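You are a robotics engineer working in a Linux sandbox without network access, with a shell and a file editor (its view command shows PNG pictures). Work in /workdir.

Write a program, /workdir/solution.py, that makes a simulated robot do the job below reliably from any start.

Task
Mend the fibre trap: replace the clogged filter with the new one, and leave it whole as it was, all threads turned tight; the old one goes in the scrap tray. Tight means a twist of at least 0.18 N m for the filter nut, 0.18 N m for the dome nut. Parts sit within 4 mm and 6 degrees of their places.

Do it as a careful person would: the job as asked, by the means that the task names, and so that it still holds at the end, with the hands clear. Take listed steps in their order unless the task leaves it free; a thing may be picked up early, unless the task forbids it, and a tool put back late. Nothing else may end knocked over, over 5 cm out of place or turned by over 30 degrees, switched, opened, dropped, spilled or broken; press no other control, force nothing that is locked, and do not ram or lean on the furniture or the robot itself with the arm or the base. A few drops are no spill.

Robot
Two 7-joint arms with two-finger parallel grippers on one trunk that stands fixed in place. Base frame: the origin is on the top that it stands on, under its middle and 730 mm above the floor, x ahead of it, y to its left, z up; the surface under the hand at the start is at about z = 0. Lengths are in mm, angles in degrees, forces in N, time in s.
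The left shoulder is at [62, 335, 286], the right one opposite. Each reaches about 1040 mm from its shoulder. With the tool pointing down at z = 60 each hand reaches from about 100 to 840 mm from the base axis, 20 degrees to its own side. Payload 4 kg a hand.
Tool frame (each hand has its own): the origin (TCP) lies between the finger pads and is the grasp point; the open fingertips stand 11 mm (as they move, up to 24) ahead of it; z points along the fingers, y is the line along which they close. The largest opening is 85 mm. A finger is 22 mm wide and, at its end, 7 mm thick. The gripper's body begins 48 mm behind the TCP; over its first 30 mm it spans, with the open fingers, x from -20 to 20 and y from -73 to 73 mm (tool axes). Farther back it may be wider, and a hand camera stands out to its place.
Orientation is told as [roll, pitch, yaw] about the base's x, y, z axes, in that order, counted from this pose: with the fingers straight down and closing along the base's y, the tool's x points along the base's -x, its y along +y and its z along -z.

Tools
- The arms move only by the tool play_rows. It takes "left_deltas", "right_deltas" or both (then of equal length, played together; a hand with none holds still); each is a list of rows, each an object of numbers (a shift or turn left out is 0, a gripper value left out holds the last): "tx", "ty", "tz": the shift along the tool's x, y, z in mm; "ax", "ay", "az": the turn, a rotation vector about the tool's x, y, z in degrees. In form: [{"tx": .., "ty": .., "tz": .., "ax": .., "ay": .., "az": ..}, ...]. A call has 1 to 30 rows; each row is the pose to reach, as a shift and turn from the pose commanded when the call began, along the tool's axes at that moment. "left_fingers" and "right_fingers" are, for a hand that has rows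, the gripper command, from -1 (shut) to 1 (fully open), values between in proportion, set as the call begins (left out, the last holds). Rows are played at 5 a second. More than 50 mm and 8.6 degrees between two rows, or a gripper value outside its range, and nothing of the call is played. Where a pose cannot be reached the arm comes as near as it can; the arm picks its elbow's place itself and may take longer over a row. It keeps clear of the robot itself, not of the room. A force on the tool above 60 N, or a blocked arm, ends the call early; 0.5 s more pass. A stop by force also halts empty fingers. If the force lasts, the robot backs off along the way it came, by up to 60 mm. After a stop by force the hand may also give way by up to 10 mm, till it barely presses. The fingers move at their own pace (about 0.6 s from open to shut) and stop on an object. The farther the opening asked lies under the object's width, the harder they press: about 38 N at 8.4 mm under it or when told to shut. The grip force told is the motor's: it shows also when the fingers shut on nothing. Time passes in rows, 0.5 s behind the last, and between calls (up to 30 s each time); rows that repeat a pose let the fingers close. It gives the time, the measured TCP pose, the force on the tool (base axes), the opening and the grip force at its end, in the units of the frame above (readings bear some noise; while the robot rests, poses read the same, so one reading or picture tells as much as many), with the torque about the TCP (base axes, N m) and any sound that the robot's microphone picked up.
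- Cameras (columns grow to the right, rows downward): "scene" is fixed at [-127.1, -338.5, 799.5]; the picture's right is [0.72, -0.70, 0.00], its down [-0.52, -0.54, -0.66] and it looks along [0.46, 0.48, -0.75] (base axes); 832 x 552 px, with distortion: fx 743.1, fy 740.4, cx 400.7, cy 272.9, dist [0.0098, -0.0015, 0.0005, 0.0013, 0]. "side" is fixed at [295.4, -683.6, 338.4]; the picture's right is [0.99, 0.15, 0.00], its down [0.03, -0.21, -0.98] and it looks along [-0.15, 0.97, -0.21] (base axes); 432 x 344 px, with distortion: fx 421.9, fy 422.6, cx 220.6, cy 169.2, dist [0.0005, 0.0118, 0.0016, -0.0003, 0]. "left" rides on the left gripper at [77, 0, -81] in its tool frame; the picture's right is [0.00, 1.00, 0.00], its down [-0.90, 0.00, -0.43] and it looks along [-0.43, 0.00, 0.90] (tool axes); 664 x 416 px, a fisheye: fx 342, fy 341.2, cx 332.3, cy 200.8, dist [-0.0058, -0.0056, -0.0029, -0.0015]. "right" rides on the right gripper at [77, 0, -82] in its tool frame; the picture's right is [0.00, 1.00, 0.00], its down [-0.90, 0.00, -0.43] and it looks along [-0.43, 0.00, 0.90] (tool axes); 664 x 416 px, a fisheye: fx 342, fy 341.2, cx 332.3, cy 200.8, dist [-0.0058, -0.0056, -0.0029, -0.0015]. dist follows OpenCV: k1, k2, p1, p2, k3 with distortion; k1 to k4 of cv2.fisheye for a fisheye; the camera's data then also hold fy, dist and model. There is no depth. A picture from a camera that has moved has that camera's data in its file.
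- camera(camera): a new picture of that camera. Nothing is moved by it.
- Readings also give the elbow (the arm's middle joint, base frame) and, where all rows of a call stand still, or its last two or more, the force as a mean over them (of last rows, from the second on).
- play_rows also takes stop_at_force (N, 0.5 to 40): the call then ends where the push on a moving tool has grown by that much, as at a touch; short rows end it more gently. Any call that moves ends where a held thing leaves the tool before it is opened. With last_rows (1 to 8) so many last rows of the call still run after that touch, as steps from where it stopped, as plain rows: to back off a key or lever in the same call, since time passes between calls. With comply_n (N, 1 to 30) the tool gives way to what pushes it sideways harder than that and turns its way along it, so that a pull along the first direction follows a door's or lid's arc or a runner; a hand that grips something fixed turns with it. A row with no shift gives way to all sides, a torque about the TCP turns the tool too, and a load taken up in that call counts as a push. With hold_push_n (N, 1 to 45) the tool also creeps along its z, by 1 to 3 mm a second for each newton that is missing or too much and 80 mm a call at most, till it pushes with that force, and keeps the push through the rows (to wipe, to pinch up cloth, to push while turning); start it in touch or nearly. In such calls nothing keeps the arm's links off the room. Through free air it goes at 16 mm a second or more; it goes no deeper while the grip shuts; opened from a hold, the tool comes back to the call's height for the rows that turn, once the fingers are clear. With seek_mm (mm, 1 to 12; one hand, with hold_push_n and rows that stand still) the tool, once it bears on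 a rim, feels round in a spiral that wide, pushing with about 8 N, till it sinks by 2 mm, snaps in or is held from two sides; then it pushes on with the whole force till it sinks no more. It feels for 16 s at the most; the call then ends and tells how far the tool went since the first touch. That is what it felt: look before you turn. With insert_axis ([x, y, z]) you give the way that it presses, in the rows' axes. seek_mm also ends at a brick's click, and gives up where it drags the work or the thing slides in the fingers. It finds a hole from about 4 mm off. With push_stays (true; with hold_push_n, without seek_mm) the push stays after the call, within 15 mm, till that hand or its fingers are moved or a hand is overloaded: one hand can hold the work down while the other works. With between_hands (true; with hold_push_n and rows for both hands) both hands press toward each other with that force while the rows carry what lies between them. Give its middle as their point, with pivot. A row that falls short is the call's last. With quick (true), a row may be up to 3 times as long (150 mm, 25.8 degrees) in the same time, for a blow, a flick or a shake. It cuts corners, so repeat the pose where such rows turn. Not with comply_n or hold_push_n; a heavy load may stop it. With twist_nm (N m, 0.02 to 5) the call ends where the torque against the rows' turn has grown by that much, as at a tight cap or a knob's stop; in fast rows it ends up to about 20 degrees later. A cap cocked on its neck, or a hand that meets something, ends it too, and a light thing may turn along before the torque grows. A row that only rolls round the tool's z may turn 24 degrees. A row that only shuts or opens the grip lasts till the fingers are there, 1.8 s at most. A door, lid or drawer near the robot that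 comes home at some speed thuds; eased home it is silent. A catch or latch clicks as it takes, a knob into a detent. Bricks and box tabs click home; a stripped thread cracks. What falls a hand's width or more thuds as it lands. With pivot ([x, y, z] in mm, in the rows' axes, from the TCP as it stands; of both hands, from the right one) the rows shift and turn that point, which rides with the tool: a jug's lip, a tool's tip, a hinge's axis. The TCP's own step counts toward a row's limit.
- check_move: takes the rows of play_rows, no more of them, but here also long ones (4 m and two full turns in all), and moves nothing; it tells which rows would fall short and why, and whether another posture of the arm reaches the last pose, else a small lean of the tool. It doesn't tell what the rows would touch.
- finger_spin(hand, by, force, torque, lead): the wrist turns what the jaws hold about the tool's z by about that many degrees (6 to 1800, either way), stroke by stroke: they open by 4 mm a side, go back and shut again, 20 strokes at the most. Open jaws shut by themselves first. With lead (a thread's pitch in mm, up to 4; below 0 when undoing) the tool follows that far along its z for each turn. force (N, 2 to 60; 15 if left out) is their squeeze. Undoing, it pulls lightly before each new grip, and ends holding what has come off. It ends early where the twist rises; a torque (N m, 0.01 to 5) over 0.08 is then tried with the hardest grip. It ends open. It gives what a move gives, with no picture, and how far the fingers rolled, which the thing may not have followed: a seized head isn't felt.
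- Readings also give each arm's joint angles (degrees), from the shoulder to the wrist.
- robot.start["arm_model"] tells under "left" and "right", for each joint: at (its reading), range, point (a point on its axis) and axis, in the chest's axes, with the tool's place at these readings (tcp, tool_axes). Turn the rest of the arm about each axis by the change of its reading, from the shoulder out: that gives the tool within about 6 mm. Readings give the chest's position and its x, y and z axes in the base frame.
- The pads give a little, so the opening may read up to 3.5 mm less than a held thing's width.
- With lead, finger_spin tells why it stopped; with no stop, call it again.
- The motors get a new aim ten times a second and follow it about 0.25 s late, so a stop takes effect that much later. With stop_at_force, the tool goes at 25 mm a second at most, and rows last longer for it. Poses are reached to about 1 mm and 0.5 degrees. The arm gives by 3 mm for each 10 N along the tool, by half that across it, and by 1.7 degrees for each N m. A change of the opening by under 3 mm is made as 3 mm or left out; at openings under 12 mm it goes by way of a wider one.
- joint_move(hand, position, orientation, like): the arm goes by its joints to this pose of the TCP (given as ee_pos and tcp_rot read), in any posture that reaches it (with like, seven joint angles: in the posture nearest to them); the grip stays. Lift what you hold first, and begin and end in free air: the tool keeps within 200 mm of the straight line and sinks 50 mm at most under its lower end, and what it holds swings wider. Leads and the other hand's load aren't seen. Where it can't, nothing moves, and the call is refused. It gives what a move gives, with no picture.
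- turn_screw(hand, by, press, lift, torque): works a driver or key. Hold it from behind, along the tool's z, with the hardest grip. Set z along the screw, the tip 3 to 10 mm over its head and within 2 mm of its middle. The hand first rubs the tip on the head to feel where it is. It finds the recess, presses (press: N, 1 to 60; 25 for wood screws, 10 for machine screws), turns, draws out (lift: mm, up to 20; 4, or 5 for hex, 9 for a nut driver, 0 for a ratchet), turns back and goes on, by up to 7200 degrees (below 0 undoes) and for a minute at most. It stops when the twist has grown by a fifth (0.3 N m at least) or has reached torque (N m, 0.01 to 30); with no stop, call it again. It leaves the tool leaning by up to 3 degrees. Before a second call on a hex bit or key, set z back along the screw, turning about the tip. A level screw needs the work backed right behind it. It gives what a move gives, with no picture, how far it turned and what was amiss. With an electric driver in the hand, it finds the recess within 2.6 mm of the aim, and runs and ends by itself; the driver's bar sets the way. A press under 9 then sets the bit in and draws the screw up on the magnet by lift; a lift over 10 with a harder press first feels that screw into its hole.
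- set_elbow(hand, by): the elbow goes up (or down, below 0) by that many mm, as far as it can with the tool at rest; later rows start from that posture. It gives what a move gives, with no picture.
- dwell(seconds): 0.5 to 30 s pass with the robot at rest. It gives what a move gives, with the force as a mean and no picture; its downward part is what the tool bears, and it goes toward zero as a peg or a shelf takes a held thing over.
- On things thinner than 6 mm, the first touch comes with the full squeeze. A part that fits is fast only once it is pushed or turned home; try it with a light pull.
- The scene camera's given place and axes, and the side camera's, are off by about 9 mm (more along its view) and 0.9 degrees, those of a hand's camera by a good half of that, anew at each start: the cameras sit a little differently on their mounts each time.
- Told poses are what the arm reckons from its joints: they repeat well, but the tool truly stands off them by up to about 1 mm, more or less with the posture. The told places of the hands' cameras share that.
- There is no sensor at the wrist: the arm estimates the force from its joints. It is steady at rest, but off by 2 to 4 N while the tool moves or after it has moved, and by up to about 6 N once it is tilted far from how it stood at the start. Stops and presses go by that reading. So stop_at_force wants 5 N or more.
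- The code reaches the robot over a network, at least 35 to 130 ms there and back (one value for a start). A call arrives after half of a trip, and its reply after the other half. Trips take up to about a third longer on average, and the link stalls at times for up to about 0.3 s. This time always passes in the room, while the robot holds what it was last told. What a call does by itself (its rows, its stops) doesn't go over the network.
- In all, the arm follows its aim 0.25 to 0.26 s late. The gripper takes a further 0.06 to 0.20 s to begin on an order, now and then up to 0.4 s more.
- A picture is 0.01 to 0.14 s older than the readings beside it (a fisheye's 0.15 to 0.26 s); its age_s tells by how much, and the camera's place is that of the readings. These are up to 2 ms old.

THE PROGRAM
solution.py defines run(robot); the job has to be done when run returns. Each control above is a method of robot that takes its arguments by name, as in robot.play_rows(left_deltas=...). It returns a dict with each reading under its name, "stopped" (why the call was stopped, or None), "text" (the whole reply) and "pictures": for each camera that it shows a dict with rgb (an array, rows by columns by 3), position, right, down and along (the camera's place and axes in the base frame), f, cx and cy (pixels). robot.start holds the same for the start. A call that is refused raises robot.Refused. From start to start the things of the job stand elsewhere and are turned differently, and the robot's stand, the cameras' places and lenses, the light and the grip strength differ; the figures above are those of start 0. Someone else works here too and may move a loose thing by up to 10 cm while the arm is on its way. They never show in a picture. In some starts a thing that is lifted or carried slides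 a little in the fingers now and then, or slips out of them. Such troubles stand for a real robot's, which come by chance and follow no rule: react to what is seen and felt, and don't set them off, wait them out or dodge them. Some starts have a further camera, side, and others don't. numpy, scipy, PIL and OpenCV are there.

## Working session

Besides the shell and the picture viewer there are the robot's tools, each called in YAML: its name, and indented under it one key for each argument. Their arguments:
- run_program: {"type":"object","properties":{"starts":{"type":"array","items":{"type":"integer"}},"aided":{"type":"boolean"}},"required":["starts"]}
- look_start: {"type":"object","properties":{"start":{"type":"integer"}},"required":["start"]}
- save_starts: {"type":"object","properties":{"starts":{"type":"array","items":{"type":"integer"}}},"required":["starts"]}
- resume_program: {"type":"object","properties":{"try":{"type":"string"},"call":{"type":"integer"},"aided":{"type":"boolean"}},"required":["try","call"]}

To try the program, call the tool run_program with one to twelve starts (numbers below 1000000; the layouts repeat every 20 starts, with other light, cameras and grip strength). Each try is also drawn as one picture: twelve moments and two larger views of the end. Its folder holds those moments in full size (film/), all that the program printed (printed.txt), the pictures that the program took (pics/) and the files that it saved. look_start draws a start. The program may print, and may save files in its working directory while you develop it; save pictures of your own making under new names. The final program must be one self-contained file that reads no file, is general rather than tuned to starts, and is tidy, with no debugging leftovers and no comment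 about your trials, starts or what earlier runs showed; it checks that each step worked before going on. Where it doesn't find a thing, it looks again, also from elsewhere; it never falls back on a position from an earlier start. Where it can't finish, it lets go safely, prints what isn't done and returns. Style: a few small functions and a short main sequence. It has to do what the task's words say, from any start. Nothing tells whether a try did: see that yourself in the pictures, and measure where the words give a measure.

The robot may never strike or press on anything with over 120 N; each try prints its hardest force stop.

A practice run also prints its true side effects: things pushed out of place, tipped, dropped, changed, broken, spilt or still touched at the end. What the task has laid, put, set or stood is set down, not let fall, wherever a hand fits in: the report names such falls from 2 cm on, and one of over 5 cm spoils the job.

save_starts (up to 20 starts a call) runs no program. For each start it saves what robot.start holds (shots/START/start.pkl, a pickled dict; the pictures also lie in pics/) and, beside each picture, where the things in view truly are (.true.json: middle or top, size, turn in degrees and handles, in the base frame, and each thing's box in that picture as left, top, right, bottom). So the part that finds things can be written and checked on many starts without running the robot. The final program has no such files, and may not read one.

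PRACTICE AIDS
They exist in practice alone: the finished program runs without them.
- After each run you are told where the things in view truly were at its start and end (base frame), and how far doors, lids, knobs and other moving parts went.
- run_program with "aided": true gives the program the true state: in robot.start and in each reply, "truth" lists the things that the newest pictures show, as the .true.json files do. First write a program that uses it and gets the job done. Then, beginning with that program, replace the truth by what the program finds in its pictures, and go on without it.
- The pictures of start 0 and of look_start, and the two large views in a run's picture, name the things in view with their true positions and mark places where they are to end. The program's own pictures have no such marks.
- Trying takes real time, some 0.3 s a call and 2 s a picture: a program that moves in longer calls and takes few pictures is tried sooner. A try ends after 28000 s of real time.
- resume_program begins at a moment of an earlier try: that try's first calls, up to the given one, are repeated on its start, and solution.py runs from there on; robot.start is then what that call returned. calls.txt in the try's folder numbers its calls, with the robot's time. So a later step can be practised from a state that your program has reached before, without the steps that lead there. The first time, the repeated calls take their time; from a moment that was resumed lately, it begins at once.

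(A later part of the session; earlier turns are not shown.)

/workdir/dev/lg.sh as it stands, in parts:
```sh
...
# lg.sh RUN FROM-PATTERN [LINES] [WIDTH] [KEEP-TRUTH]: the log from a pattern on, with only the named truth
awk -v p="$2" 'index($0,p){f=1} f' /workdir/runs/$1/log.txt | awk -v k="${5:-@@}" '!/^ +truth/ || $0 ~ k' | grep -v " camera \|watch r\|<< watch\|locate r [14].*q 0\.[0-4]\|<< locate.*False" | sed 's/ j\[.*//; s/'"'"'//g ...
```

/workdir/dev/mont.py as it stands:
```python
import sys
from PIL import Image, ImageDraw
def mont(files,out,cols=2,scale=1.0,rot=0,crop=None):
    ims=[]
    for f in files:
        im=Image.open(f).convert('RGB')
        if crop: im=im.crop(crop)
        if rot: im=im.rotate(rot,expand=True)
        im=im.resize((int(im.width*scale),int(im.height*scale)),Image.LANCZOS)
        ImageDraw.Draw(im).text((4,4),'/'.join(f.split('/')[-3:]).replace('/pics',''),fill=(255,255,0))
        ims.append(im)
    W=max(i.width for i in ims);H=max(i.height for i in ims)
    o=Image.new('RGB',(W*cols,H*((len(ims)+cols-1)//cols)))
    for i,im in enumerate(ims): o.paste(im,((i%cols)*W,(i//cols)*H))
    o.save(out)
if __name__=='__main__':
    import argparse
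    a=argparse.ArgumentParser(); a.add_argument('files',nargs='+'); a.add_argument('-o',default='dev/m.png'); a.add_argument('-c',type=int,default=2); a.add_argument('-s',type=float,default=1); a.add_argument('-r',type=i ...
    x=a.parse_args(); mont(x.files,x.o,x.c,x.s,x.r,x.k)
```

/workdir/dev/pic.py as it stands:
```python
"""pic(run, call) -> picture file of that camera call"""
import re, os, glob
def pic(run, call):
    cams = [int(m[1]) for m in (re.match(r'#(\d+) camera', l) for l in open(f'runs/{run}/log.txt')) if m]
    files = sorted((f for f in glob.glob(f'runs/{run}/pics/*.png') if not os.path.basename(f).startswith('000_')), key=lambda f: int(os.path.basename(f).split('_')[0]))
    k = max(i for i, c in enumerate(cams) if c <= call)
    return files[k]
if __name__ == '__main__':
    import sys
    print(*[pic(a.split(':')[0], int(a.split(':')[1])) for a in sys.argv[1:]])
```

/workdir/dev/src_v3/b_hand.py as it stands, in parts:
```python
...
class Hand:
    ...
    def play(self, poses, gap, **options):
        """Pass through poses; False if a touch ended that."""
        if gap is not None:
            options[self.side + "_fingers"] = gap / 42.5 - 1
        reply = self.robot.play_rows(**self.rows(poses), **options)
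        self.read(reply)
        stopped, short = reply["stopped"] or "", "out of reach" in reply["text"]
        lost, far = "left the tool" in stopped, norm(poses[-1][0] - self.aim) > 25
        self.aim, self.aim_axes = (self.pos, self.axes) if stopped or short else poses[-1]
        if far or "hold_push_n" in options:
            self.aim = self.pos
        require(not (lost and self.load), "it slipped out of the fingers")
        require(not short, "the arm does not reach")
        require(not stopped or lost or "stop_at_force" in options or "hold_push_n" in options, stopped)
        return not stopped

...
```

run_program:
  starts: [130,131,132,135,136,137,138,139,123,121,128,133]

```text
start 130: the program ran to its end; ended at 2488 s after 1208 calls; force stops 0; side effects: none; picture: runs/050_start130/film.png
truly, at the start (base frame, mm): new filter middle [260.0, -243.0, 34.0], turned 106.0 degrees; foam sleeve middle [237.0, -70.0, 51.0], turned -90.0 degrees; filter lid middle [237.0, -70.0, 92.0], turned -90.0 degrees; trap dome middle [237.0, -70.0, 106.0], turned -90.0 degrees; filter nut middle [237.0, -70.0, 105.0], turned -90.0 degrees; dome nut middle [237.0, 18.0, 63.0], turned -90.0 degrees; dome nut middle [237.0, -158.0, 63.0], turned -90.0 degrees; scrap tray top [412.0, 206.0, 4.0], turned -117.0 degrees; fibre trap leaflet middle [456.0, -146.0, 133.0], turned -99.0 degrees; scrap tray middle [412.0, 206.0, 15.0], turned -117.0 degrees; clamp bar middle [247.0, -427.0, 21.0], turned 0.0 degrees; clamp bar middle [247.0, -475.0, 21.0], turned 0.0 degrees; heating strip middle [247.0, -520.0, 19.0], turned 0.0 degrees; strip holder middle [247.0, -493.0, 9.0], turned -90.0 degrees; insulating bar middle [247.0, -562.0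, 25.0], turned 0.0 degrees; strip cover middle [362.0, -735.0, 56.0], turned -90.0 degrees
truly, at the end (base frame, mm): new filter middle [237.0, -71.0, 48.0], turned 113.0 degrees; foam sleeve middle [237.0, -70.0, 51.0], turned -90.0 degrees; filter lid middle [237.0, -70.0, 91.0], turned -90.0 degrees; trap dome middle [238.0, -70.0, 106.0], turned -90.0 degrees; filter nut middle [237.0, -70.0, 105.0], turned 126.0 degrees; dome nut middle [237.0, 18.0, 63.0], turned -47.0 degrees; dome nut middle [237.0, -158.0, 63.0], turned -26.0 degrees; clogged filter middle [414.0, 209.0, 38.0], turned -3.0 degrees; scrap tray top [412.0, 206.0, 4.0], turned -117.0 degrees
remove: it slipped out of the fingers
The trap is mended.
calls 1208 t 2487.6 cpu 81

start 131: the program ran to its end; ended at 2621 s after 1287 calls; force stops 0; side effects: none; picture: runs/050_start131/film.png
truly, at the start (base frame, mm): new filter middle [354.0, -201.0, 34.0], turned -41.0 degrees; foam sleeve middle [337.0, 30.0, 51.0], turned -90.0 degrees; filter lid middle [337.0, 30.0, 92.0], turned -90.0 degrees; trap dome middle [337.0, 30.0, 106.0], turned -90.0 degrees; filter nut middle [337.0, 30.0, 105.0], turned -90.0 degrees; dome nut middle [337.0, 118.0, 63.0], turned -90.0 degrees; dome nut middle [337.0, -58.0, 63.0], turned -90.0 degrees; scrap tray top [375.0, 255.0, 4.0], turned 92.0 degrees; scrap tray middle [375.0, 255.0, 15.0], turned 92.0 degrees; fibre trap leaflet middle [576.0, -13.0, 133.0], turned -91.0 degrees; clamp bar middle [347.0, -327.0, 21.0], turned 0.0 degrees; clamp bar middle [347.0, -375.0, 21.0], turned 0.0 degrees
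truly, at the end (base frame, mm): new filter middle [338.0, 29.0, 48.0], turned 157.0 degrees; foam sleeve middle [338.0, 30.0, 51.0], turned -88.0 degrees; filter lid middle [337.0, 29.0, 91.0], turned -89.0 degrees; trap dome middle [338.0, 30.0, 106.0], turned -90.0 degrees; filter nut middle [337.0, 30.0, 105.0], turned 111.0 degrees; dome nut middle [337.0, 118.0, 63.0], turned -46.0 degrees; dome nut middle [337.0, -58.0, 63.0], turned -90.0 degrees; clogged filter middle [376.0, 258.0, 38.0], turned 31.0 degrees; scrap tray top [375.0, 255.0, 4.0], turned 92.0 degrees
refit: the right dome nut is not where it should be
refit: it has slid in the fingers
The trap is mended.
calls 1287 t 2621.1 cpu 89

start 132: the program ran to its end; ended at 2670 s after 1264 calls; force stops 0; side effects: none; picture: runs/050_start132/film.png
truly, at the start (base frame, mm): new filter middle [414.0, -200.0, 34.0], turned 4.0 degrees; foam sleeve middle [287.0, -20.0, 51.0], turned -90.0 degrees; filter lid middle [287.0, -20.0, 92.0], turned -90.0 degrees; trap dome middle [287.0, -20.0, 106.0], turned -90.0 degrees; filter nut middle [287.0, -20.0, 105.0], turned -90.0 degrees; dome nut middle [287.0, 68.0, 63.0], turned -90.0 degrees; dome nut middle [287.0, -108.0, 63.0], turned -90.0 degrees; scrap tray top [221.0, 202.0, 4.0], turned -29.0 degrees; fibre trap leaflet middle [506.0, 74.0, 133.0], turned -77.0 degrees; clamp bar middle [297.0, -377.0, 21.0], turned 0.0 degrees; scrap tray middle [221.0, 202.0, 15.0], turned -29.0 degrees; clamp bar middle [297.0, -425.0, 21.0], turned 0.0 degrees; strip holder middle [297.0, -443.0, 9.0], turned -90.0 degrees; heating strip middle [297.0, -470.0, 19.0], turned 0.0 degrees
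truly, at the end (base frame, mm): new filter middle [287.0, -19.0, 48.0], turned 95.0 degrees; foam sleeve middle [287.0, -21.0, 51.0], turned -89.0 degrees; filter lid middle [287.0, -20.0, 91.0], turned -90.0 degrees; trap dome middle [287.0, -21.0, 106.0], turned -90.0 degrees; filter nut middle [287.0, -20.0, 105.0], turned 156.0 degrees; dome nut middle [287.0, 68.0, 63.0], turned -27.0 degrees; dome nut middle [287.0, -108.0, 63.0], turned -26.0 degrees; clogged filter middle [222.0, 204.0, 38.0], turned -104.0 degrees; scrap tray top [221.0, 202.0, 4.0], turned -29.0 degrees
The trap is mended.
calls 1264 t 2669.4 cpu 84

start 135: the program ran to its end; ended at 2539 s after 1230 calls; force stops 0; side effects: none; picture: runs/050_start135/film.png
truly, at the start (base frame, mm): new filter middle [186.0, -209.0, 34.0], turned -8.0 degrees; foam sleeve middle [237.0, 30.0, 51.0], turned -90.0 degrees; filter lid middle [237.0, 30.0, 92.0], turned -90.0 degrees; trap dome middle [237.0, 30.0, 106.0], turned -90.0 degrees; filter nut middle [237.0, 30.0, 105.0], turned -90.0 degrees; dome nut middle [237.0, 118.0, 63.0], turned -90.0 degrees; dome nut middle [237.0, -58.0, 63.0], turned -90.0 degrees; scrap tray top [295.0, 316.0, 4.0], turned -117.0 degrees; fibre trap leaflet middle [503.0, 76.0, 133.0], turned -91.0 degrees; scrap tray middle [295.0, 316.0, 15.0], turned -117.0 degrees; clamp bar middle [247.0, -327.0, 21.0], turned 0.0 degrees; clamp bar middle [247.0, -375.0, 21.0], turned 0.0 degrees
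truly, at the end (base frame, mm): new filter middle [237.0, 30.0, 48.0], turned 97.0 degrees; foam sleeve middle [236.0, 30.0, 51.0], turned -91.0 degrees; filter lid middle [237.0, 29.0, 91.0], turned -90.0 degrees; trap dome middle [237.0, 29.0, 106.0], turned -89.0 degrees; filter nut middle [237.0, 30.0, 105.0], turned -125.0 degrees; dome nut middle [237.0, 118.0, 63.0], turned -34.0 degrees; dome nut middle [237.0, -58.0, 63.0], turned -26.0 degrees; clogged filter middle [283.0, 296.0, 38.0], turned -75.0 degrees; scrap tray top [295.0, 316.0, 4.0], turned -117.0 degrees
The trap is mended.
calls 1230 t 2538.8 cpu 78

start 136: the program ran to its end; ended at 2557 s after 1218 calls; force stops 0; side effects: none; picture: runs/050_start136/film.png
truly, at the start (base frame, mm): new filter middle [360.0, -219.0, 34.0], turned -46.0 degrees; foam sleeve middle [337.0, -20.0, 51.0], turned -90.0 degrees; filter lid middle [337.0, -20.0, 92.0], turned -90.0 degrees; trap dome middle [337.0, -20.0, 106.0], turned -90.0 degrees; filter nut middle [337.0, -20.0, 105.0], turned -90.0 degrees; dome nut middle [337.0, 68.0, 63.0], turned -90.0 degrees; dome nut middle [337.0, -108.0, 63.0], turned -90.0 degrees; scrap tray top [313.0, 293.0, 4.0], turned -118.0 degrees; fibre trap leaflet middle [610.0, -53.0, 133.0], turned -92.0 degrees; clamp bar middle [347.0, -377.0, 21.0], turned 0.0 degrees; clamp bar middle [347.0, -425.0, 21.0], turned 0.0 degrees; strip holder middle [347.0, -443.0, 9.0], turned -90.0 degrees; heating strip middle [347.0, -470.0, 19.0], turned 0.0 degrees; scrap tray middle [313.0, 293.0, 15.0], turned -118.0 degrees; insulating bar middle [347.0, -512.0, 25.0], turned 0.0 degrees
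truly, at the end (base frame, mm): new filter middle [337.0, -21.0, 48.0], turned -92.0 degrees; foam sleeve middle [338.0, -20.0, 51.0], turned -84.0 degrees; filter lid middle [337.0, -20.0, 91.0], turned -90.0 degrees; trap dome middle [337.0, -20.0, 106.0], turned -90.0 degrees; filter nut middle [337.0, -20.0, 105.0], turned 135.0 degrees; dome nut middle [337.0, 68.0, 63.0], turned -31.0 degrees; dome nut middle [337.0, -108.0, 63.0], turned -20.0 degrees; clogged filter middle [340.0, 288.0, 38.0], turned -30.0 degrees; scrap tray top [313.0, 293.0, 4.0], turned -118.0 degrees
The trap is mended.
calls 1218 t 2557.3 cpu 84

start 137: the program ran to its end; ended at 2559 s after 1255 calls; force stops 0; side effects: none; picture: runs/050_start137/film.png
truly, at the start (base frame, mm): new filter middle [158.0, -144.0, 34.0], turned -40.0 degrees; foam sleeve middle [287.0, 30.0, 51.0], turned -90.0 degrees; filter lid middle [287.0, 30.0, 92.0], turned -90.0 degrees; trap dome middle [287.0, 30.0, 106.0], turned -90.0 degrees; filter nut middle [287.0, 30.0, 105.0], turned -90.0 degrees; dome nut middle [287.0, 118.0, 63.0], turned -90.0 degrees; dome nut middle [287.0, -58.0, 63.0], turned -90.0 degrees; scrap tray top [291.0, 297.0, 4.0], turned -90.0 degrees; fibre trap leaflet middle [568.0, -54.0, 133.0], turned -87.0 degrees; scrap tray middle [291.0, 297.0, 15.0], turned -90.0 degrees; clamp bar middle [297.0, -327.0, 21.0], turned 0.0 degrees
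truly, at the end (base frame, mm): new filter middle [287.0, 30.0, 48.0], turned -55.0 degrees; foam sleeve middle [286.0, 30.0, 51.0], turned -135.0 degrees; filter lid middle [287.0, 29.0, 91.0], turned -90.0 degrees; trap dome middle [287.0, 31.0, 106.0], turned -90.0 degrees; filter nut middle [287.0, 30.0, 105.0], turned -125.0 degrees; dome nut middle [287.0, 118.0, 63.0], turned -29.0 degrees; dome nut middle [287.0, -58.0, 63.0], turned -3.0 degrees; clogged filter middle [285.0, 278.0, 38.0], turned -121.0 degrees; scrap tray top [291.0, 297.0, 4.0], turned -90.0 degrees
The trap is mended.
calls 1255 t 2559.3 cpu 89

start 138: the program ran to its end; ended at 2329 s after 1287 calls; force stops 0; side effects: none; picture: runs/050_start138/film.png
truly, at the start (base frame, mm): new filter middle [225.0, -219.0, 34.0], turned 78.0 degrees; foam sleeve middle [287.0, 30.0, 51.0], turned -90.0 degrees; filter lid middle [287.0, 30.0, 92.0], turned -90.0 degrees; trap dome middle [287.0, 30.0, 106.0], turned -90.0 degrees; filter nut middle [287.0, 30.0, 105.0], turned -90.0 degrees; dome nut middle [287.0, 118.0, 63.0], turned -90.0 degrees; dome nut middle [287.0, -58.0, 63.0], turned -90.0 degrees; scrap tray top [245.0, 242.0, 4.0], turned -54.0 degrees; fibre trap leaflet middle [552.0, 35.0, 133.0], turned -90.0 degrees; scrap tray middle [245.0, 242.0, 15.0], turned -54.0 degrees; clamp bar middle [297.0, -327.0, 21.0], turned 0.0 degrees; clamp bar middle [297.0, -375.0, 21.0], turned 0.0 degrees
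truly, at the end (base frame, mm): new filter middle [286.0, 29.0, 48.0], turned 3.0 degrees; foam sleeve middle [286.0, 30.0, 50.0], turned -90.0 degrees; filter lid middle [287.0, 31.0, 91.0], turned -74.0 degrees; trap dome middle [140.0, -131.0, 56.0], turned -90.0 degrees; filter nut middle [283.0, 21.0, 111.0], turned 166.0 degrees; dome nut middle [120.0, 141.0, 7.0], turned -52.0 degrees; dome nut middle [348.0, -171.0, 7.0], turned 52.0 degrees; clogged filter middle [246.0, 241.0, 38.0], turned -111.0 degrees; scrap tray top [245.0, 242.0, 4.0], turned -54.0 degrees
remove: it slipped out of the fingers
refit: it has slid in the fingers
refit: the filter nut is not where it should be
refit: the filter nut is not to be seen
refit: the filter nut is not to be seen
refit: the filter nut is not to be seen
refit: the filter nut is not to be seen
refit: the filter nut is not to be seen
refit: the filter nut is not to be seen
Not done: refit the filter nut, refit the dome, refit the right dome nut, refit the left dome nut
calls 1287 t 2328.8 cpu 106

start 139: the program ran to its end; ended at 2606 s after 1231 calls; force stops 0; side effects: none; picture: runs/050_start139/film.png
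truly, at the start (base frame, mm): new filter middle [376.0, -86.0, 34.0], turned -176.0 degrees; foam sleeve middle [337.0, 80.0, 51.0], turned -90.0 degrees; filter lid middle [337.0, 80.0, 92.0], turned -90.0 degrees; trap dome middle [337.0, 80.0, 106.0], turned -90.0 degrees; filter nut middle [337.0, 80.0, 105.0], turned -90.0 degrees; dome nut middle [337.0, 168.0, 63.0], turned -90.0 degrees; dome nut middle [337.0, -8.0, 63.0], turned -90.0 degrees; scrap tray top [485.0, 361.0, 4.0], turned -101.0 degrees; scrap tray middle [485.0, 361.0, 15.0], turned -101.0 degrees; fibre trap leaflet middle [557.0, 23.0, 133.0], turned -98.0 degrees; clamp bar middle [347.0, -277.0, 21.0], turned 0.0 degrees; clamp bar middle [347.0, -325.0, 21.0], turned 0.0 degrees; strip holder middle [347.0, -343.0, 9.0], turned -90.0 degrees; heating strip middle [347.0, -370.0, 19.0], turned 0.0 degrees
truly, at the end (base frame, mm): new filter middle [338.0, 81.0, 48.0], turned 112.0 degrees; foam sleeve middle [337.0, 82.0, 51.0], turned -88.0 degrees; filter lid middle [337.0, 80.0, 91.0], turned -85.0 degrees; trap dome middle [337.0, 79.0, 106.0], turned -90.0 degrees; filter nut middle [337.0, 80.0, 105.0], turned -12.0 degrees; dome nut middle [337.0, 168.0, 63.0], turned -2.0 degrees; dome nut middle [337.0, -8.0, 63.0], turned -6.0 degrees; clogged filter middle [485.0, 367.0, 38.0], turned -7.0 degrees; scrap tray top [485.0, 361.0, 4.0], turned -101.0 degrees
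remove: it slipped out of the fingers
The trap is mended.
calls 1231 t 2606.1 cpu 83

start 123: the program ran to its end; ended at 2553 s after 1273 calls; force stops 0; side effects: none; picture: runs/050_start123/film.png
truly, at the start (base frame, mm): new filter middle [129.0, -193.0, 34.0], turned -176.0 degrees; foam sleeve middle [287.0, -70.0, 51.0], turned -90.0 degrees; filter lid middle [287.0, -70.0, 92.0], turned -90.0 degrees; trap dome middle [287.0, -70.0, 106.0], turned -90.0 degrees; filter nut middle [287.0, -70.0, 105.0], turned -90.0 degrees; dome nut middle [287.0, 18.0, 63.0], turned -90.0 degrees; dome nut middle [287.0, -158.0, 63.0], turned -90.0 degrees; scrap tray top [274.0, 129.0, 4.0], turned -102.0 degrees; fibre trap leaflet middle [489.0, -67.0, 133.0], turned -97.0 degrees; scrap tray middle [274.0, 129.0, 15.0], turned -102.0 degrees; clamp bar middle [297.0, -427.0, 21.0], turned 0.0 degrees; clamp bar middle [297.0, -475.0, 21.0], turned 0.0 degrees; strip holder middle [297.0, -493.0, 9.0], turned -90.0 degrees; heating strip middle [297.0, -520.0, 19.0], turned 0.0 degrees
truly, at the end (base frame, mm): new filter middle [287.0, -70.0, 48.0], turned 125.0 degrees; foam sleeve middle [287.0, -71.0, 51.0], turned -105.0 degrees; filter lid middle [287.0, -70.0, 91.0], turned -104.0 degrees; trap dome middle [287.0, -69.0, 106.0], turned -90.0 degrees; filter nut middle [287.0, -70.0, 105.0], turned -114.0 degrees; dome nut middle [287.0, 18.0, 63.0], turned -33.0 degrees; dome nut middle [287.0, -158.0, 63.0], turned -31.0 degrees; clogged filter middle [278.0, 134.0, 38.0], turned -120.0 degrees; scrap tray top [274.0, 129.0, 4.0], turned -102.0 degrees
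The trap is mended.
calls 1273 t 2553.3 cpu 84

start 121: the program ran to its end; ended at 2510 s after 1215 calls; force stops 0; side effects: none; picture: runs/050_start121/film.png
truly, at the start (base frame, mm): new filter middle [223.0, -208.0, 34.0], turned -86.0 degrees; foam sleeve middle [237.0, -20.0, 51.0], turned -90.0 degrees; filter lid middle [237.0, -20.0, 92.0], turned -90.0 degrees; trap dome middle [237.0, -20.0, 106.0], turned -90.0 degrees; filter nut middle [237.0, -20.0, 105.0], turned -90.0 degrees; dome nut middle [237.0, 68.0, 63.0], turned -90.0 degrees; dome nut middle [237.0, -108.0, 63.0], turned -90.0 degrees; scrap tray top [364.0, 250.0, 4.0], turned -75.0 degrees; fibre trap leaflet middle [484.0, -125.0, 133.0], turned -96.0 degrees; clamp bar middle [247.0, -377.0, 21.0], turned 0.0 degrees; clamp bar middle [247.0, -425.0, 21.0], turned 0.0 degrees; strip holder middle [247.0, -443.0, 9.0], turned -90.0 degrees; heating strip middle [247.0, -470.0, 19.0], turned 0.0 degrees; scrap tray middle [364.0, 250.0, 15.0], turned -75.0 degrees; insulating bar middle [247.0, -512.0, 25.0], turned 0.0 degrees
truly, at the end (base frame, mm): new filter middle [237.0, -20.0, 48.0], turned -146.0 degrees; foam sleeve middle [238.0, -20.0, 51.0], turned -105.0 degrees; filter lid middle [237.0, -20.0, 91.0], turned -106.0 degrees; trap dome middle [237.0, -19.0, 106.0], turned -90.0 degrees; filter nut middle [237.0, -20.0, 105.0], turned 134.0 degrees; dome nut middle [237.0, 68.0, 63.0], turned -39.0 degrees; dome nut middle [237.0, -108.0, 63.0], turned -31.0 degrees; scrap tray top [364.0, 250.0, 4.0], turned -75.0 degrees
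The trap is mended.
calls 1215 t 2510.3 cpu 79

start 128: the program ran to its end; ended at 2564 s after 1283 calls; force stops 0; side effects: none; picture: runs/050_start128/film.png
truly, at the start (base frame, mm): new filter middle [74.0, -227.0, 34.0], turned -127.0 degrees; foam sleeve middle [287.0, -70.0, 51.0], turned -90.0 degrees; filter lid middle [287.0, -70.0, 92.0], turned -90.0 degrees; trap dome middle [287.0, -70.0, 106.0], turned -90.0 degrees; filter nut middle [287.0, -70.0, 105.0], turned -90.0 degrees; dome nut middle [287.0, 18.0, 63.0], turned -90.0 degrees; dome nut middle [287.0, -158.0, 63.0], turned -90.0 degrees; scrap tray top [296.0, 233.0, 4.0], turned -86.0 degrees; fibre trap leaflet middle [551.0, -107.0, 133.0], turned -92.0 degrees; clamp bar middle [297.0, -427.0, 21.0], turned 0.0 degrees; clamp bar middle [297.0, -475.0, 21.0], turned 0.0 degrees; strip holder middle [297.0, -493.0, 9.0], turned -90.0 degrees; heating strip middle [297.0, -520.0, 19.0], turned 0.0 degrees; insulating bar middle [297.0, -562.0, 25.0], turned 0.0 degrees
truly, at the end (base frame, mm): new filter middle [287.0, -70.0, 48.0], turned 112.0 degrees; foam sleeve middle [287.0, -70.0, 51.0], turned -91.0 degrees; filter lid middle [288.0, -70.0, 91.0], turned -91.0 degrees; trap dome middle [287.0, -69.0, 106.0], turned -90.0 degrees; filter nut middle [287.0, -70.0, 105.0], turned -121.0 degrees; dome nut middle [287.0, 18.0, 63.0], turned -31.0 degrees; dome nut middle [287.0, -158.0, 63.0], turned -9.0 degrees; clogged filter middle [295.0, 230.0, 38.0], turned -122.0 degrees; scrap tray top [296.0, 233.0, 4.0], turned -86.0 degrees
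The trap is mended.
calls 1283 t 2563.6 cpu 84

start 133: the program ran to its end; ended at 2625 s after 1286 calls; force stops 0; side effects: none; picture: runs/050_start133/film.png
truly, at the start (base frame, mm): new filter middle [92.0, 63.0, 34.0], turned 32.0 degrees; foam sleeve middle [237.0, 30.0, 51.0], turned -90.0 degrees; filter lid middle [237.0, 30.0, 92.0], turned -90.0 degrees; trap dome middle [237.0, 30.0, 106.0], turned -90.0 degrees; filter nut middle [237.0, 30.0, 105.0], turned -90.0 degrees; dome nut middle [237.0, 118.0, 63.0], turned -90.0 degrees; dome nut middle [237.0, -58.0, 63.0], turned -90.0 degrees; scrap tray top [251.0, 265.0, 4.0], turned 50.0 degrees; fibre trap leaflet middle [490.0, -46.0, 133.0], turned -81.0 degrees; scrap tray middle [251.0, 265.0, 15.0], turned 50.0 degrees
truly, at the end (base frame, mm): new filter middle [237.0, 31.0, 48.0], turned 52.0 degrees; foam sleeve middle [236.0, 30.0, 51.0], turned -90.0 degrees; filter lid middle [236.0, 30.0, 91.0], turned -86.0 degrees; trap dome middle [238.0, 29.0, 106.0], turned -90.0 degrees; filter nut middle [237.0, 30.0, 105.0], turned -132.0 degrees; dome nut middle [237.0, 118.0, 63.0], turned -32.0 degrees; dome nut middle [237.0, -58.0, 63.0], turned -130.0 degrees; clogged filter middle [252.0, 262.0, 38.0], turned -120.0 degrees; scrap tray top [251.0, 265.0, 4.0], turned 50.0 degrees
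remove: it slipped out of the fingers
The trap is mended.
calls 1286 t 2625.2 cpu 82
```

```bash
cd /workdir && awk '/STEP refit filter nut/{f=1} f' runs/050_start138/log.txt | grep -v "head pan\|watch r\|<< watch\|locate r" | sed 's/ j\[.*//; s/'"'"'//g; s/stop_at_force/saf/; s/ Tz [-0-9.]*//; s/the commanded pose.*//' | cut -c1-175 | awk '/>> insert/{g=1} g' | head -90
```

```text
>> insert . left @914
#916 camera left
   load filter nut hang [-0.17  0.52 28.1 ] skew 0.00 share 0.40 gap 27.7 
#917 t1732.4 L 14x[0.0, 0.0, 69.1, 0.0] {saf: 10.0} -> [287.2, 29.7, 146.0] [-0.3, 0.0, 89.9] F[0.4, 0.5, 0.3] gap 27.7/35.7
#919 camera left
   load filter nut hang [ 4.08  2.65 28.1 ] skew 0.00 share 0.40 gap 27.7 
!! insert it has slid in the fingers @919
!! refit it has slid in the fingers @919
>> recover . @919
#920 t1734.6 L 2x[0.0, 0.0, -6.7, -0.0] {saf: 15} -> [287.1, 29.8, 152.8] [-0.3, 0.1, 89.9] F[-0.8, 0.0, 0.1] gap 27.7/35.8
#922 camera left
>> set_down . left @922
#924 t1737.0 L 2x[0.0, 0.0, -62.3, 0.0]  -> [287.2, 29.2, 216.3] [-0.3, 0.1, 89.9] F[0.2, 0.9, -1.3] gap 27.7/35.9
#925 t1739.6 L 10x[0.0, 0.0, 0.0, -74.9]  -> [287.3, 29.3, 215.4] [0.1, -0.2, 164.9] F[-1.7, -1.1, -0.3] gap 27.7/36.0
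#926 t1741.9 L 7x[27.9, 209.1, 1.3, 0.0]  -> [259.4, -179.8, 213.9] [0.1, -0.2, 164.9] F[0.5, 0.0, 0.3] gap 27.7/36.2
#927 t1742.7 L 1x[0.6, 0.0, -1.1, 0.0]  -> [260.3, -180.2, 215.0] [0.1, -0.2, 164.9] F[-1.1, 0.1, -0.6] gap 27.7/35.6
<< go_to_best . filter nut [[left [ 260. -180.    0.] 165 0.00]] = [left [ 260. -180.    0.] 165] cpu 0.0
#929 camera left
#931 camera left
   load filter nut hang [ 3.61  2.86 28.1 ] skew 0.00 share 0.40 gap 27.7 
#932 t1745.9 L 1x[-2.2, -1.8, 0.0, -0.1]  -> [258.8, -177.5, 214.5] [0.1, -0.2, 164.9] F[-0.5, 0.0, 0.4] gap 27.7/35.6
#933 t1746.7 L 1x[-1.0, -0.5, 0.0, -0.1]  -> [257.9, -176.7, 214.5] [0.1, -0.2, 164.9] F[-0.2, -0.2, -0.3] gap 27.7/35.4
#934 t1747.5 L 1x[-0.4, -0.2, 0.0, -0.1]  -> [257.5, -176.1, 214.7] [0.1, -0.2, 164.9] F[-1.2, 0.9, -1.5] gap 27.7/35.9
#935 t1752.0 L 20x[0.0, 0.0, 98.0, 0.0] {saf: 10.0} -> [257.8, -176.7, 116.9] [0.1, -0.2, 164.9] F[-0.4, 0.8, -0.4] gap 27.7/35.7
#936 t1755.4 L 14x[-0.7, 0.1, 68.5, 0.0] {saf: 10.0} -> [256.7, -176.2, 48.3] [0.1, -0.2, 164.9] F[-0.7, -0.9, 1.3] gap 27.7/35.7
#937 t1759.2 L 16x[0.0, 0.0, 23.2, 0.0] {saf: 7} -> [257.2, -176.8, 27.8] [0.1, -0.2, 164.9] F[-2.1, 1.8, 4.2] gap 27.7/36.0
#938 t1760.8 L 2x[0.0, 0.0, 0.0, 0.0] {gap: 41.0} -> [257.2, -176.7, 27.8] [0.1, -0.2, 164.9] F[-0.9, -0.7, -1.2] gap 41.0/0.0
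#939 t1762.0 L 3x[0.0, 0.0, -22.2, 0.0]  -> [257.1, -176.3, 47.7] [0.1, -0.2, 164.9] F[-1.1, -0.9, -1.0] gap 41.0/0.0
#941 camera left
   see FILTER_NUT confirm r 8 [ 257.79 -176.34    0.  ] yaw 0.0 q 0.38 d [-2.04  4.19  0.  ] 
>> refit . filter nut @941
>> approach . filter nut [left right] [0 -20 20] @941
#943 t1765.0 L 5x[0.0, 0.0, -167.7, 0.0]  -> [257.0, -176.0, 215.7] [0.1, -0.1, 164.9] F[-1.2, -1.6, -1.2] gap 41.0/0.0
#944 t1765.7 L 1x[0.8, 0.1, 0.7, 0.2]  -> [257.5, -177.0, 213.8] [0.0, -0.2, 164.9] F[-0.7, -1.1, -0.2] gap 41.0/0.1
<< go_to_best . filter nut [[left [ 257.79 -176.34    0.  ] 165 0]] = [left [ 257.79 -176.34    0.  ] 165] cpu 0.0
#946 camera left
#948 camera left
<< locate . filter nut [.] 115 = False cpu 0.1
<< locate . filter nut [.] 8 0.35 = True cpu 0.0
<< approach = left cpu 0.3
>> straddle left filter nut @948
#949 t1769.6 L 4x[-2.2, -1.1, 0.0, 0.0] {gap: 41.0} -> [256.1, -174.9, 215.1] [0.1, -0.2, 164.9] F[-1.0, -0.9, -0.3] gap 41.0/0.1
#950 t1774.2 L 20x[0.0, 0.0, 99.4, 0.0] {saf: 10.0} -> [255.9, -175.0, 115.0] [0.0, -0.2, 164.9] F[0.4, -1.0, 0.4] gap 41.0/0.1
#951 t1777.6 L 14x[-0.0, -0.3, 69.1, 0.0] {saf: 10.0} -> [255.7, -174.5, 45.4] [0.1, -0.2, 164.9] F[-1.1, -1.1, 0.3] gap 41.0/0.1
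#953 camera left
   see FILTER_NUT confirm r 8 [ 254.32 -176.35    0.  ] yaw 0.0 q 0.43 d [-1.27 -0.91  0.  ] 
#954 t1779.5 L 1x[-0.5, 1.2, 0.0, -0.1]  -> [255.5, -176.0, 46.0] [0.1, -0.2, 164.9] F[-0.1, -0.8, 0.9] gap 41.0/0.1
#955 t1780.3 L 1x[-0.6, 0.4, 0.0, -0.1]  -> [254.7, -176.4, 45.8] [0.1, -0.2, 164.9] F[-0.2, -0.9, 1.2] gap 41.0/0.1
#956 t1782.1 L 6x[0.0, 0.0, 17.8, 0.0] {saf: 10.0} -> [254.2, -175.8, 28.2] [0.1, -0.2, 164.9] F[-0.5, -0.2, -1.2] gap 41.0/0.1
#957 t1782.9 L 1x[0.2, 0.3, 0.0, -0.1]  -> [254.9, -176.7, 28.3] [0.1, -0.2, 164.9] F[-0.6, -0.6, -0.7] gap 41.0/0.1
#958 t1783.7 L 1x[-0.3, -0.1, 0.0, -0.1]  -> [254.3, -175.7, 27.8] [0.1, -0.2, 165.4] F[0.4, -1.2, -0.2] gap 41.0/0.1
#959 t1784.5 L 1x[0.2, 0.3, 0.0, 0.2]  -> [254.8, -176.7, 28.1] [0.1, -0.2, 164.9] F[0.5, -1.2, -0.2] gap 41.0/0.1
#960 t1785.2 L 1x[-0.3, -0.2, 0.0, -0.1]  -> [254.7, -176.6, 28.0] [0.1, -0.2, 164.9] F[0.5, -1.2, -0.3] gap 41.0/0.1
#961 t1786.4 L 2x[0.0, 0.0, 0.0, 0.0] {gap: 0.0} -> [254.7, -176.6, 28.0] [0.1, -0.2, 164.9] F[0.3, -1.4, 0.0] gap 27.7/35.2
>> lift left filter nut @961
#962 t1788.4 L 7x[0.0, 0.0, -25.0, 0.0] {saf: 15} -> [254.7, -176.1, 53.1] [0.1, -0.2, 164.9] F[-1.2, -2.9, -3.5] gap 27.7/35.7
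#964 camera left
   load filter nut hang [-0.34 -0.19 28.  ] skew 0.00 share 0.36 gap 27.7 
#965 t1791.3 L 5x[0.0, 0.0, -162.4, 0.0]  -> [254.6, -176.0, 215.8] [0.0, -0.2, 164.9] F[0.8, -0.2, 0.1] gap 27.7/35.6
#966 t1793.2 L 6x[-22.5, -207.5, 0.8, 0.0]  -> [285.7, 30.5, 214.9] [0.0, -0.2, 164.9] F[-1.0, -1.3, 0.8] gap 27.7/36.7
#967 t1795.8 L 10x[0.0, 0.0, 0.0, 75.0]  -> [286.0, 30.1, 214.9] [0.1, 0.1, 90.1] F[0.1, -2.0, 0.0] gap 27.7/35.6
#968 t1796.6 L 1x[0.3, -1.4, -0.1, 0.0]  -> [287.5, 29.9, 214.5] [0.0, 0.0, 90.2] F[-0.3, -0.9, 0.7] gap 27.7/35.8
>> insert . left @968
#970 camera left
   load filter nut hang [-0.34 -0.19 28.  ] skew 0.00 share 0.40 gap 27.7 
#971 t1801.2 L 14x[0.0, 0.0, 68.6, 0.0] {saf: 10.0} -> [287.1, 29.6, 146.3] [0.0, 0.0, 90.2] F[0.7, -0.6, -0.2] gap 27.7/35.4
#973 camera left
   load filter nut hang [-0.34 -0.19 28.  ] skew 0.00 share 0.43 gap 27.7 
#974 t1804.7 L 12x[0.0, 0.0, 17.2, 0.0] {saf: 7} -> [287.1, 29.3, 139.1] [0.0, 0.0, 90.2] F[0.5, -0.1, -0.9] gap 27.7/36.1
      | stopped in row 8 (left hand): the force on the tool changed by as much as was asked; 
#975 t1811.4 L 2x[0.0, 0.0, 0.0, 0.0] {hold_push_n: 8, seek_mm: 5, insert_axis: [0.0, 0.0, 1.0]} -> [284.2, 25.4, 126.3] [0.1, 0.0, 90.2] F[-0.4, -1.1, 2.4] gap 27.7/36.1
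      | the left tool went since the first touch: [-2.9, -3.8, -13.1]
      | stopped in row 2 (left hand): it sank and bears again, or is held from two sides; 
#976 t1812.3 L 2x[0.0, 0.0, -2.7, 0.0] {saf: 7} -> [284.5, 25.4, 128.4] [0.0, 0.0, 90.2] F[-0.8, -1.4, 1.8] gap 27.7/35.4
#977 t1813.7 L 2x[0.0, 0.0, 0.0, 0.0] {gap: 41.0} -> [284.4, 25.4, 128.4] [0.0, 0.0, 90.2] F[-0.7, -1.3, 1.8] gap 41.0/0.2
#978 t1814.9 L 3x[0.0, 0.0, -25.6, 0.0]  -> [284.2, 25.1, 154.9] [0.0, 0.1, 90.2] F[0.1, -0.4, 0.5] gap 41.0/0.0
#980 camera left
   see FILTER_NUT confirm r 8 [285.25  26.96 104.  ] yaw -0.0 q 0.30 d [-1.89 -3.28 -0.  ] 
!! insert the filter nut is not where it should be @980
!! refit the filter nut is not where it should be @980
>> recover . @980
#981 t1817.3 L 2x[0.0, 0.0, 0.0, 0.0] {gap: 55.0} -> [284.0, 25.3, 154.3] [0.0, 0.0, 90.2] F[0.0, -0.4, 0.6] gap 55.1/0.0
#982 t1818.9 L 5x[0.0, 0.0, -60.1, 0.0]  -> [284.1, 25.5, 215.5] [0.0, 0.1, 90.2] F[0.0, -1.0, -0.5] gap 55.1/0.1
>> refit . filter nut @982
>> approach . filter nut [left right] [0 -20 20] @982
#984 t1819.9 L 1x[-4.8, -2.2, 0.5, 0.0]  -> [285.8, 29.7, 213.5] [0.0, 0.0, 90.2] F[0.4, -0.7, -1.3] gap 55.1/0.0
#985 t1821.2 L 4x[0.0, 0.0, 0.0, 15.0]  -> [286.7, 30.0, 214.3] [-0.4, -20.1, 75.2] F[1.5, -1.6, 1.2] gap 55.1/0.1
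#986 t1822.0 L 1x[4.6, 0.4, -1.7, 0.0]  -> [284.1, 25.5, 214.3] [-0.4, -20.1, 75.2] F[1.9, -0.6, -0.4] gap 55.1/0.1
#987 t1822.8 L 1x[0.0, 0.0, 0.0, -0.0]  -> [284.3, 25.6, 214.2] [-0.4, -20.0, 75.3] F[1.9, -0.7, -0.4] gap 55.1/0.1
<< go_to_best . filter nut [[left [284.69  25.74 104.  ] 75 -20]] = [left [284.69  25.74 104.  ] 75] cpu 0.0
```

```bash
cd /workdir && python3 dev/mont.py $(python3 dev/pic.py 050_start138:916 050_start138:919 050_start138:941 050_start138:953 050_start138:973 050_start138:980) -c 3 -s 2 -k 222 110 442 330; grep -n "FILTER_NUT\|load filter nut\|calibrate" runs/050_start138/log.txt | cut -c1-170 | head -30
```

```text
26:<< calibrate [.] [[291.73 121.18  56.  ] [295.09 -56.05  56.  ] [296.98  32.6   50.  ]] = [[-0.31 -5.74 -1.61 -0.1  -0.12 -0.56] [[286.82 118.34  56.  ] [287.46 -57.86
48:<< calibrate [.] [[291.73 121.18  56.  ] [295.09 -56.05  56.  ] [296.98  32.6   50.  ]] = [[ 5.74 -3.51 -2.41  0.64 -0.1   0.1 ] [[285.61 118.48  56.  ] [285.4  -57.6 
492:   load filter nut hang [-0.85 -0.27 28.1 ] skew 0.00 share 0.70 gap 27.4 
505:   load filter nut hang [-1.26 -0.04 28.1 ] skew 0.00 share 0.70 gap 27.4 
525:   see FILTER_NUT recover r 3 [288.4  26.5 104. ] yaw -0.0 q 0.00 d [ 1.26 -3.74 -0.  ] 
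526:   see FILTER_NUT locate r 115 [ 309.19 -288.17   -0.  ] yaw 0.0 q 0.61 d [  16.69 -104.87   -0.  ] 
527:   see FILTER_NUT locate r 115 [ 289.77 -294.83   -0.  ] yaw -0.0 q 0.05 d [  -2.73 -111.53   -0.  ] 
578:   see FILTER_NUT watch r 8 [ 307.62 -287.67   -0.  ] yaw -0.0 q 0.58 d [-1.57  0.49  0.  ] 
742:   see FILTER_NUT watch r 8 [ 307.14 -288.61   -0.  ] yaw -0.0 q 0.42 d [-2.05 -0.44 -0.  ] 
919:   see FILTER_NUT watch r 8 [ 308.96 -287.45    0.  ] yaw 0.0 q 0.57 d [-0.23  0.72  0.  ] 
989:   see FILTER_NUT watch r 8 [ 305.89 -289.87   -0.  ] yaw -0.0 q 0.56 d [-3.31 -1.7  -0.  ] 
992:   see FILTER_NUT locate r 115 [ 305.93 -289.84   -0.  ] yaw -0.0 q 0.56 d [-3.26 -1.67 -0.  ] 
993:   see FILTER_NUT locate r 115 [ 268.22 -358.95   -0.  ] yaw 0.0 q 0.08 d [-40.97 -70.78  -0.  ] 
1001:   see FILTER_NUT confirm r 8 [ 307.37 -287.45   -0.  ] yaw 0.0 q 0.37 d [ 1.44  2.39 -0.  ] 
1009:   load filter nut hang [-2.96  3.09 33.53] skew 0.00 share 0.49 gap 27.4 
1025:   load filter nut hang [-5.61  2.8  34.49] skew 0.00 share 0.41 gap 27.4 
1041:   see FILTER_NUT confirm r 8 [ 277.84 -198.12   -0.  ] yaw 0.0 q 0.40 d [-2.28  3.09 -0.  ] 
1056:   see FILTER_NUT watch r 8 [ 284.99 -194.09   -0.  ] yaw 0.0 q 0.40 d [ 7.14  4.03 -0.  ] 
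1059:   see FILTER_NUT locate r 115 [ 284.75 -193.21   -0.  ] yaw 0.0 q 0.41 d [6.91 4.91 0.  ] 
1060:   see FILTER_NUT locate r 115 [ 264.44 -310.27   -0.  ] yaw -0.0 q 0.02 d [ -13.41 -112.15   -0.  ] 
1062:   see FILTER_NUT locate r 8 [ 285.01 -194.05   -0.  ] yaw -0.0 q 0.39 d [7.16 4.07 0.  ] 
1070:   see FILTER_NUT confirm r 8 [ 286.59 -193.5     0.  ] yaw -0.0 q 0.44 d [1.58 0.55 0.  ] 
1086:   load filter nut hang [-0.17  0.52 28.1 ] skew 0.00 share 0.27 gap 27.7 
1093:   load filter nut hang [-0.17  0.52 28.1 ] skew 0.00 share 0.40 gap 27.7 
1096:   load filter nut hang [ 4.08  2.65 28.1 ] skew 0.00 share 0.40 gap 27.7 
1113:   load filter nut hang [ 3.61  2.86 28.1 ] skew 0.00 share 0.40 gap 27.7 
1123:   see FILTER_NUT confirm r 8 [ 257.79 -176.34    0.  ] yaw 0.0 q 0.38 d [-2.04  4.19  0.  ] 
1132:   see FILTER_NUT watch r 8 [ 255.58 -175.35    0.  ] yaw -0.0 q 0.43 d [-2.21  0.99 -0.  ] 
1135:   see FILTER_NUT locate r 115 [ 255.58 -175.43    0.  ] yaw -0.0 q 0.41 d [-2.2  0.9 -0. ] 
1136:   see FILTER_NUT locate r 115 [ 270.77 -190.91    0.  ] yaw -0.0 q 0.01 d [ 12.99 -14.57  -0.  ] 
```

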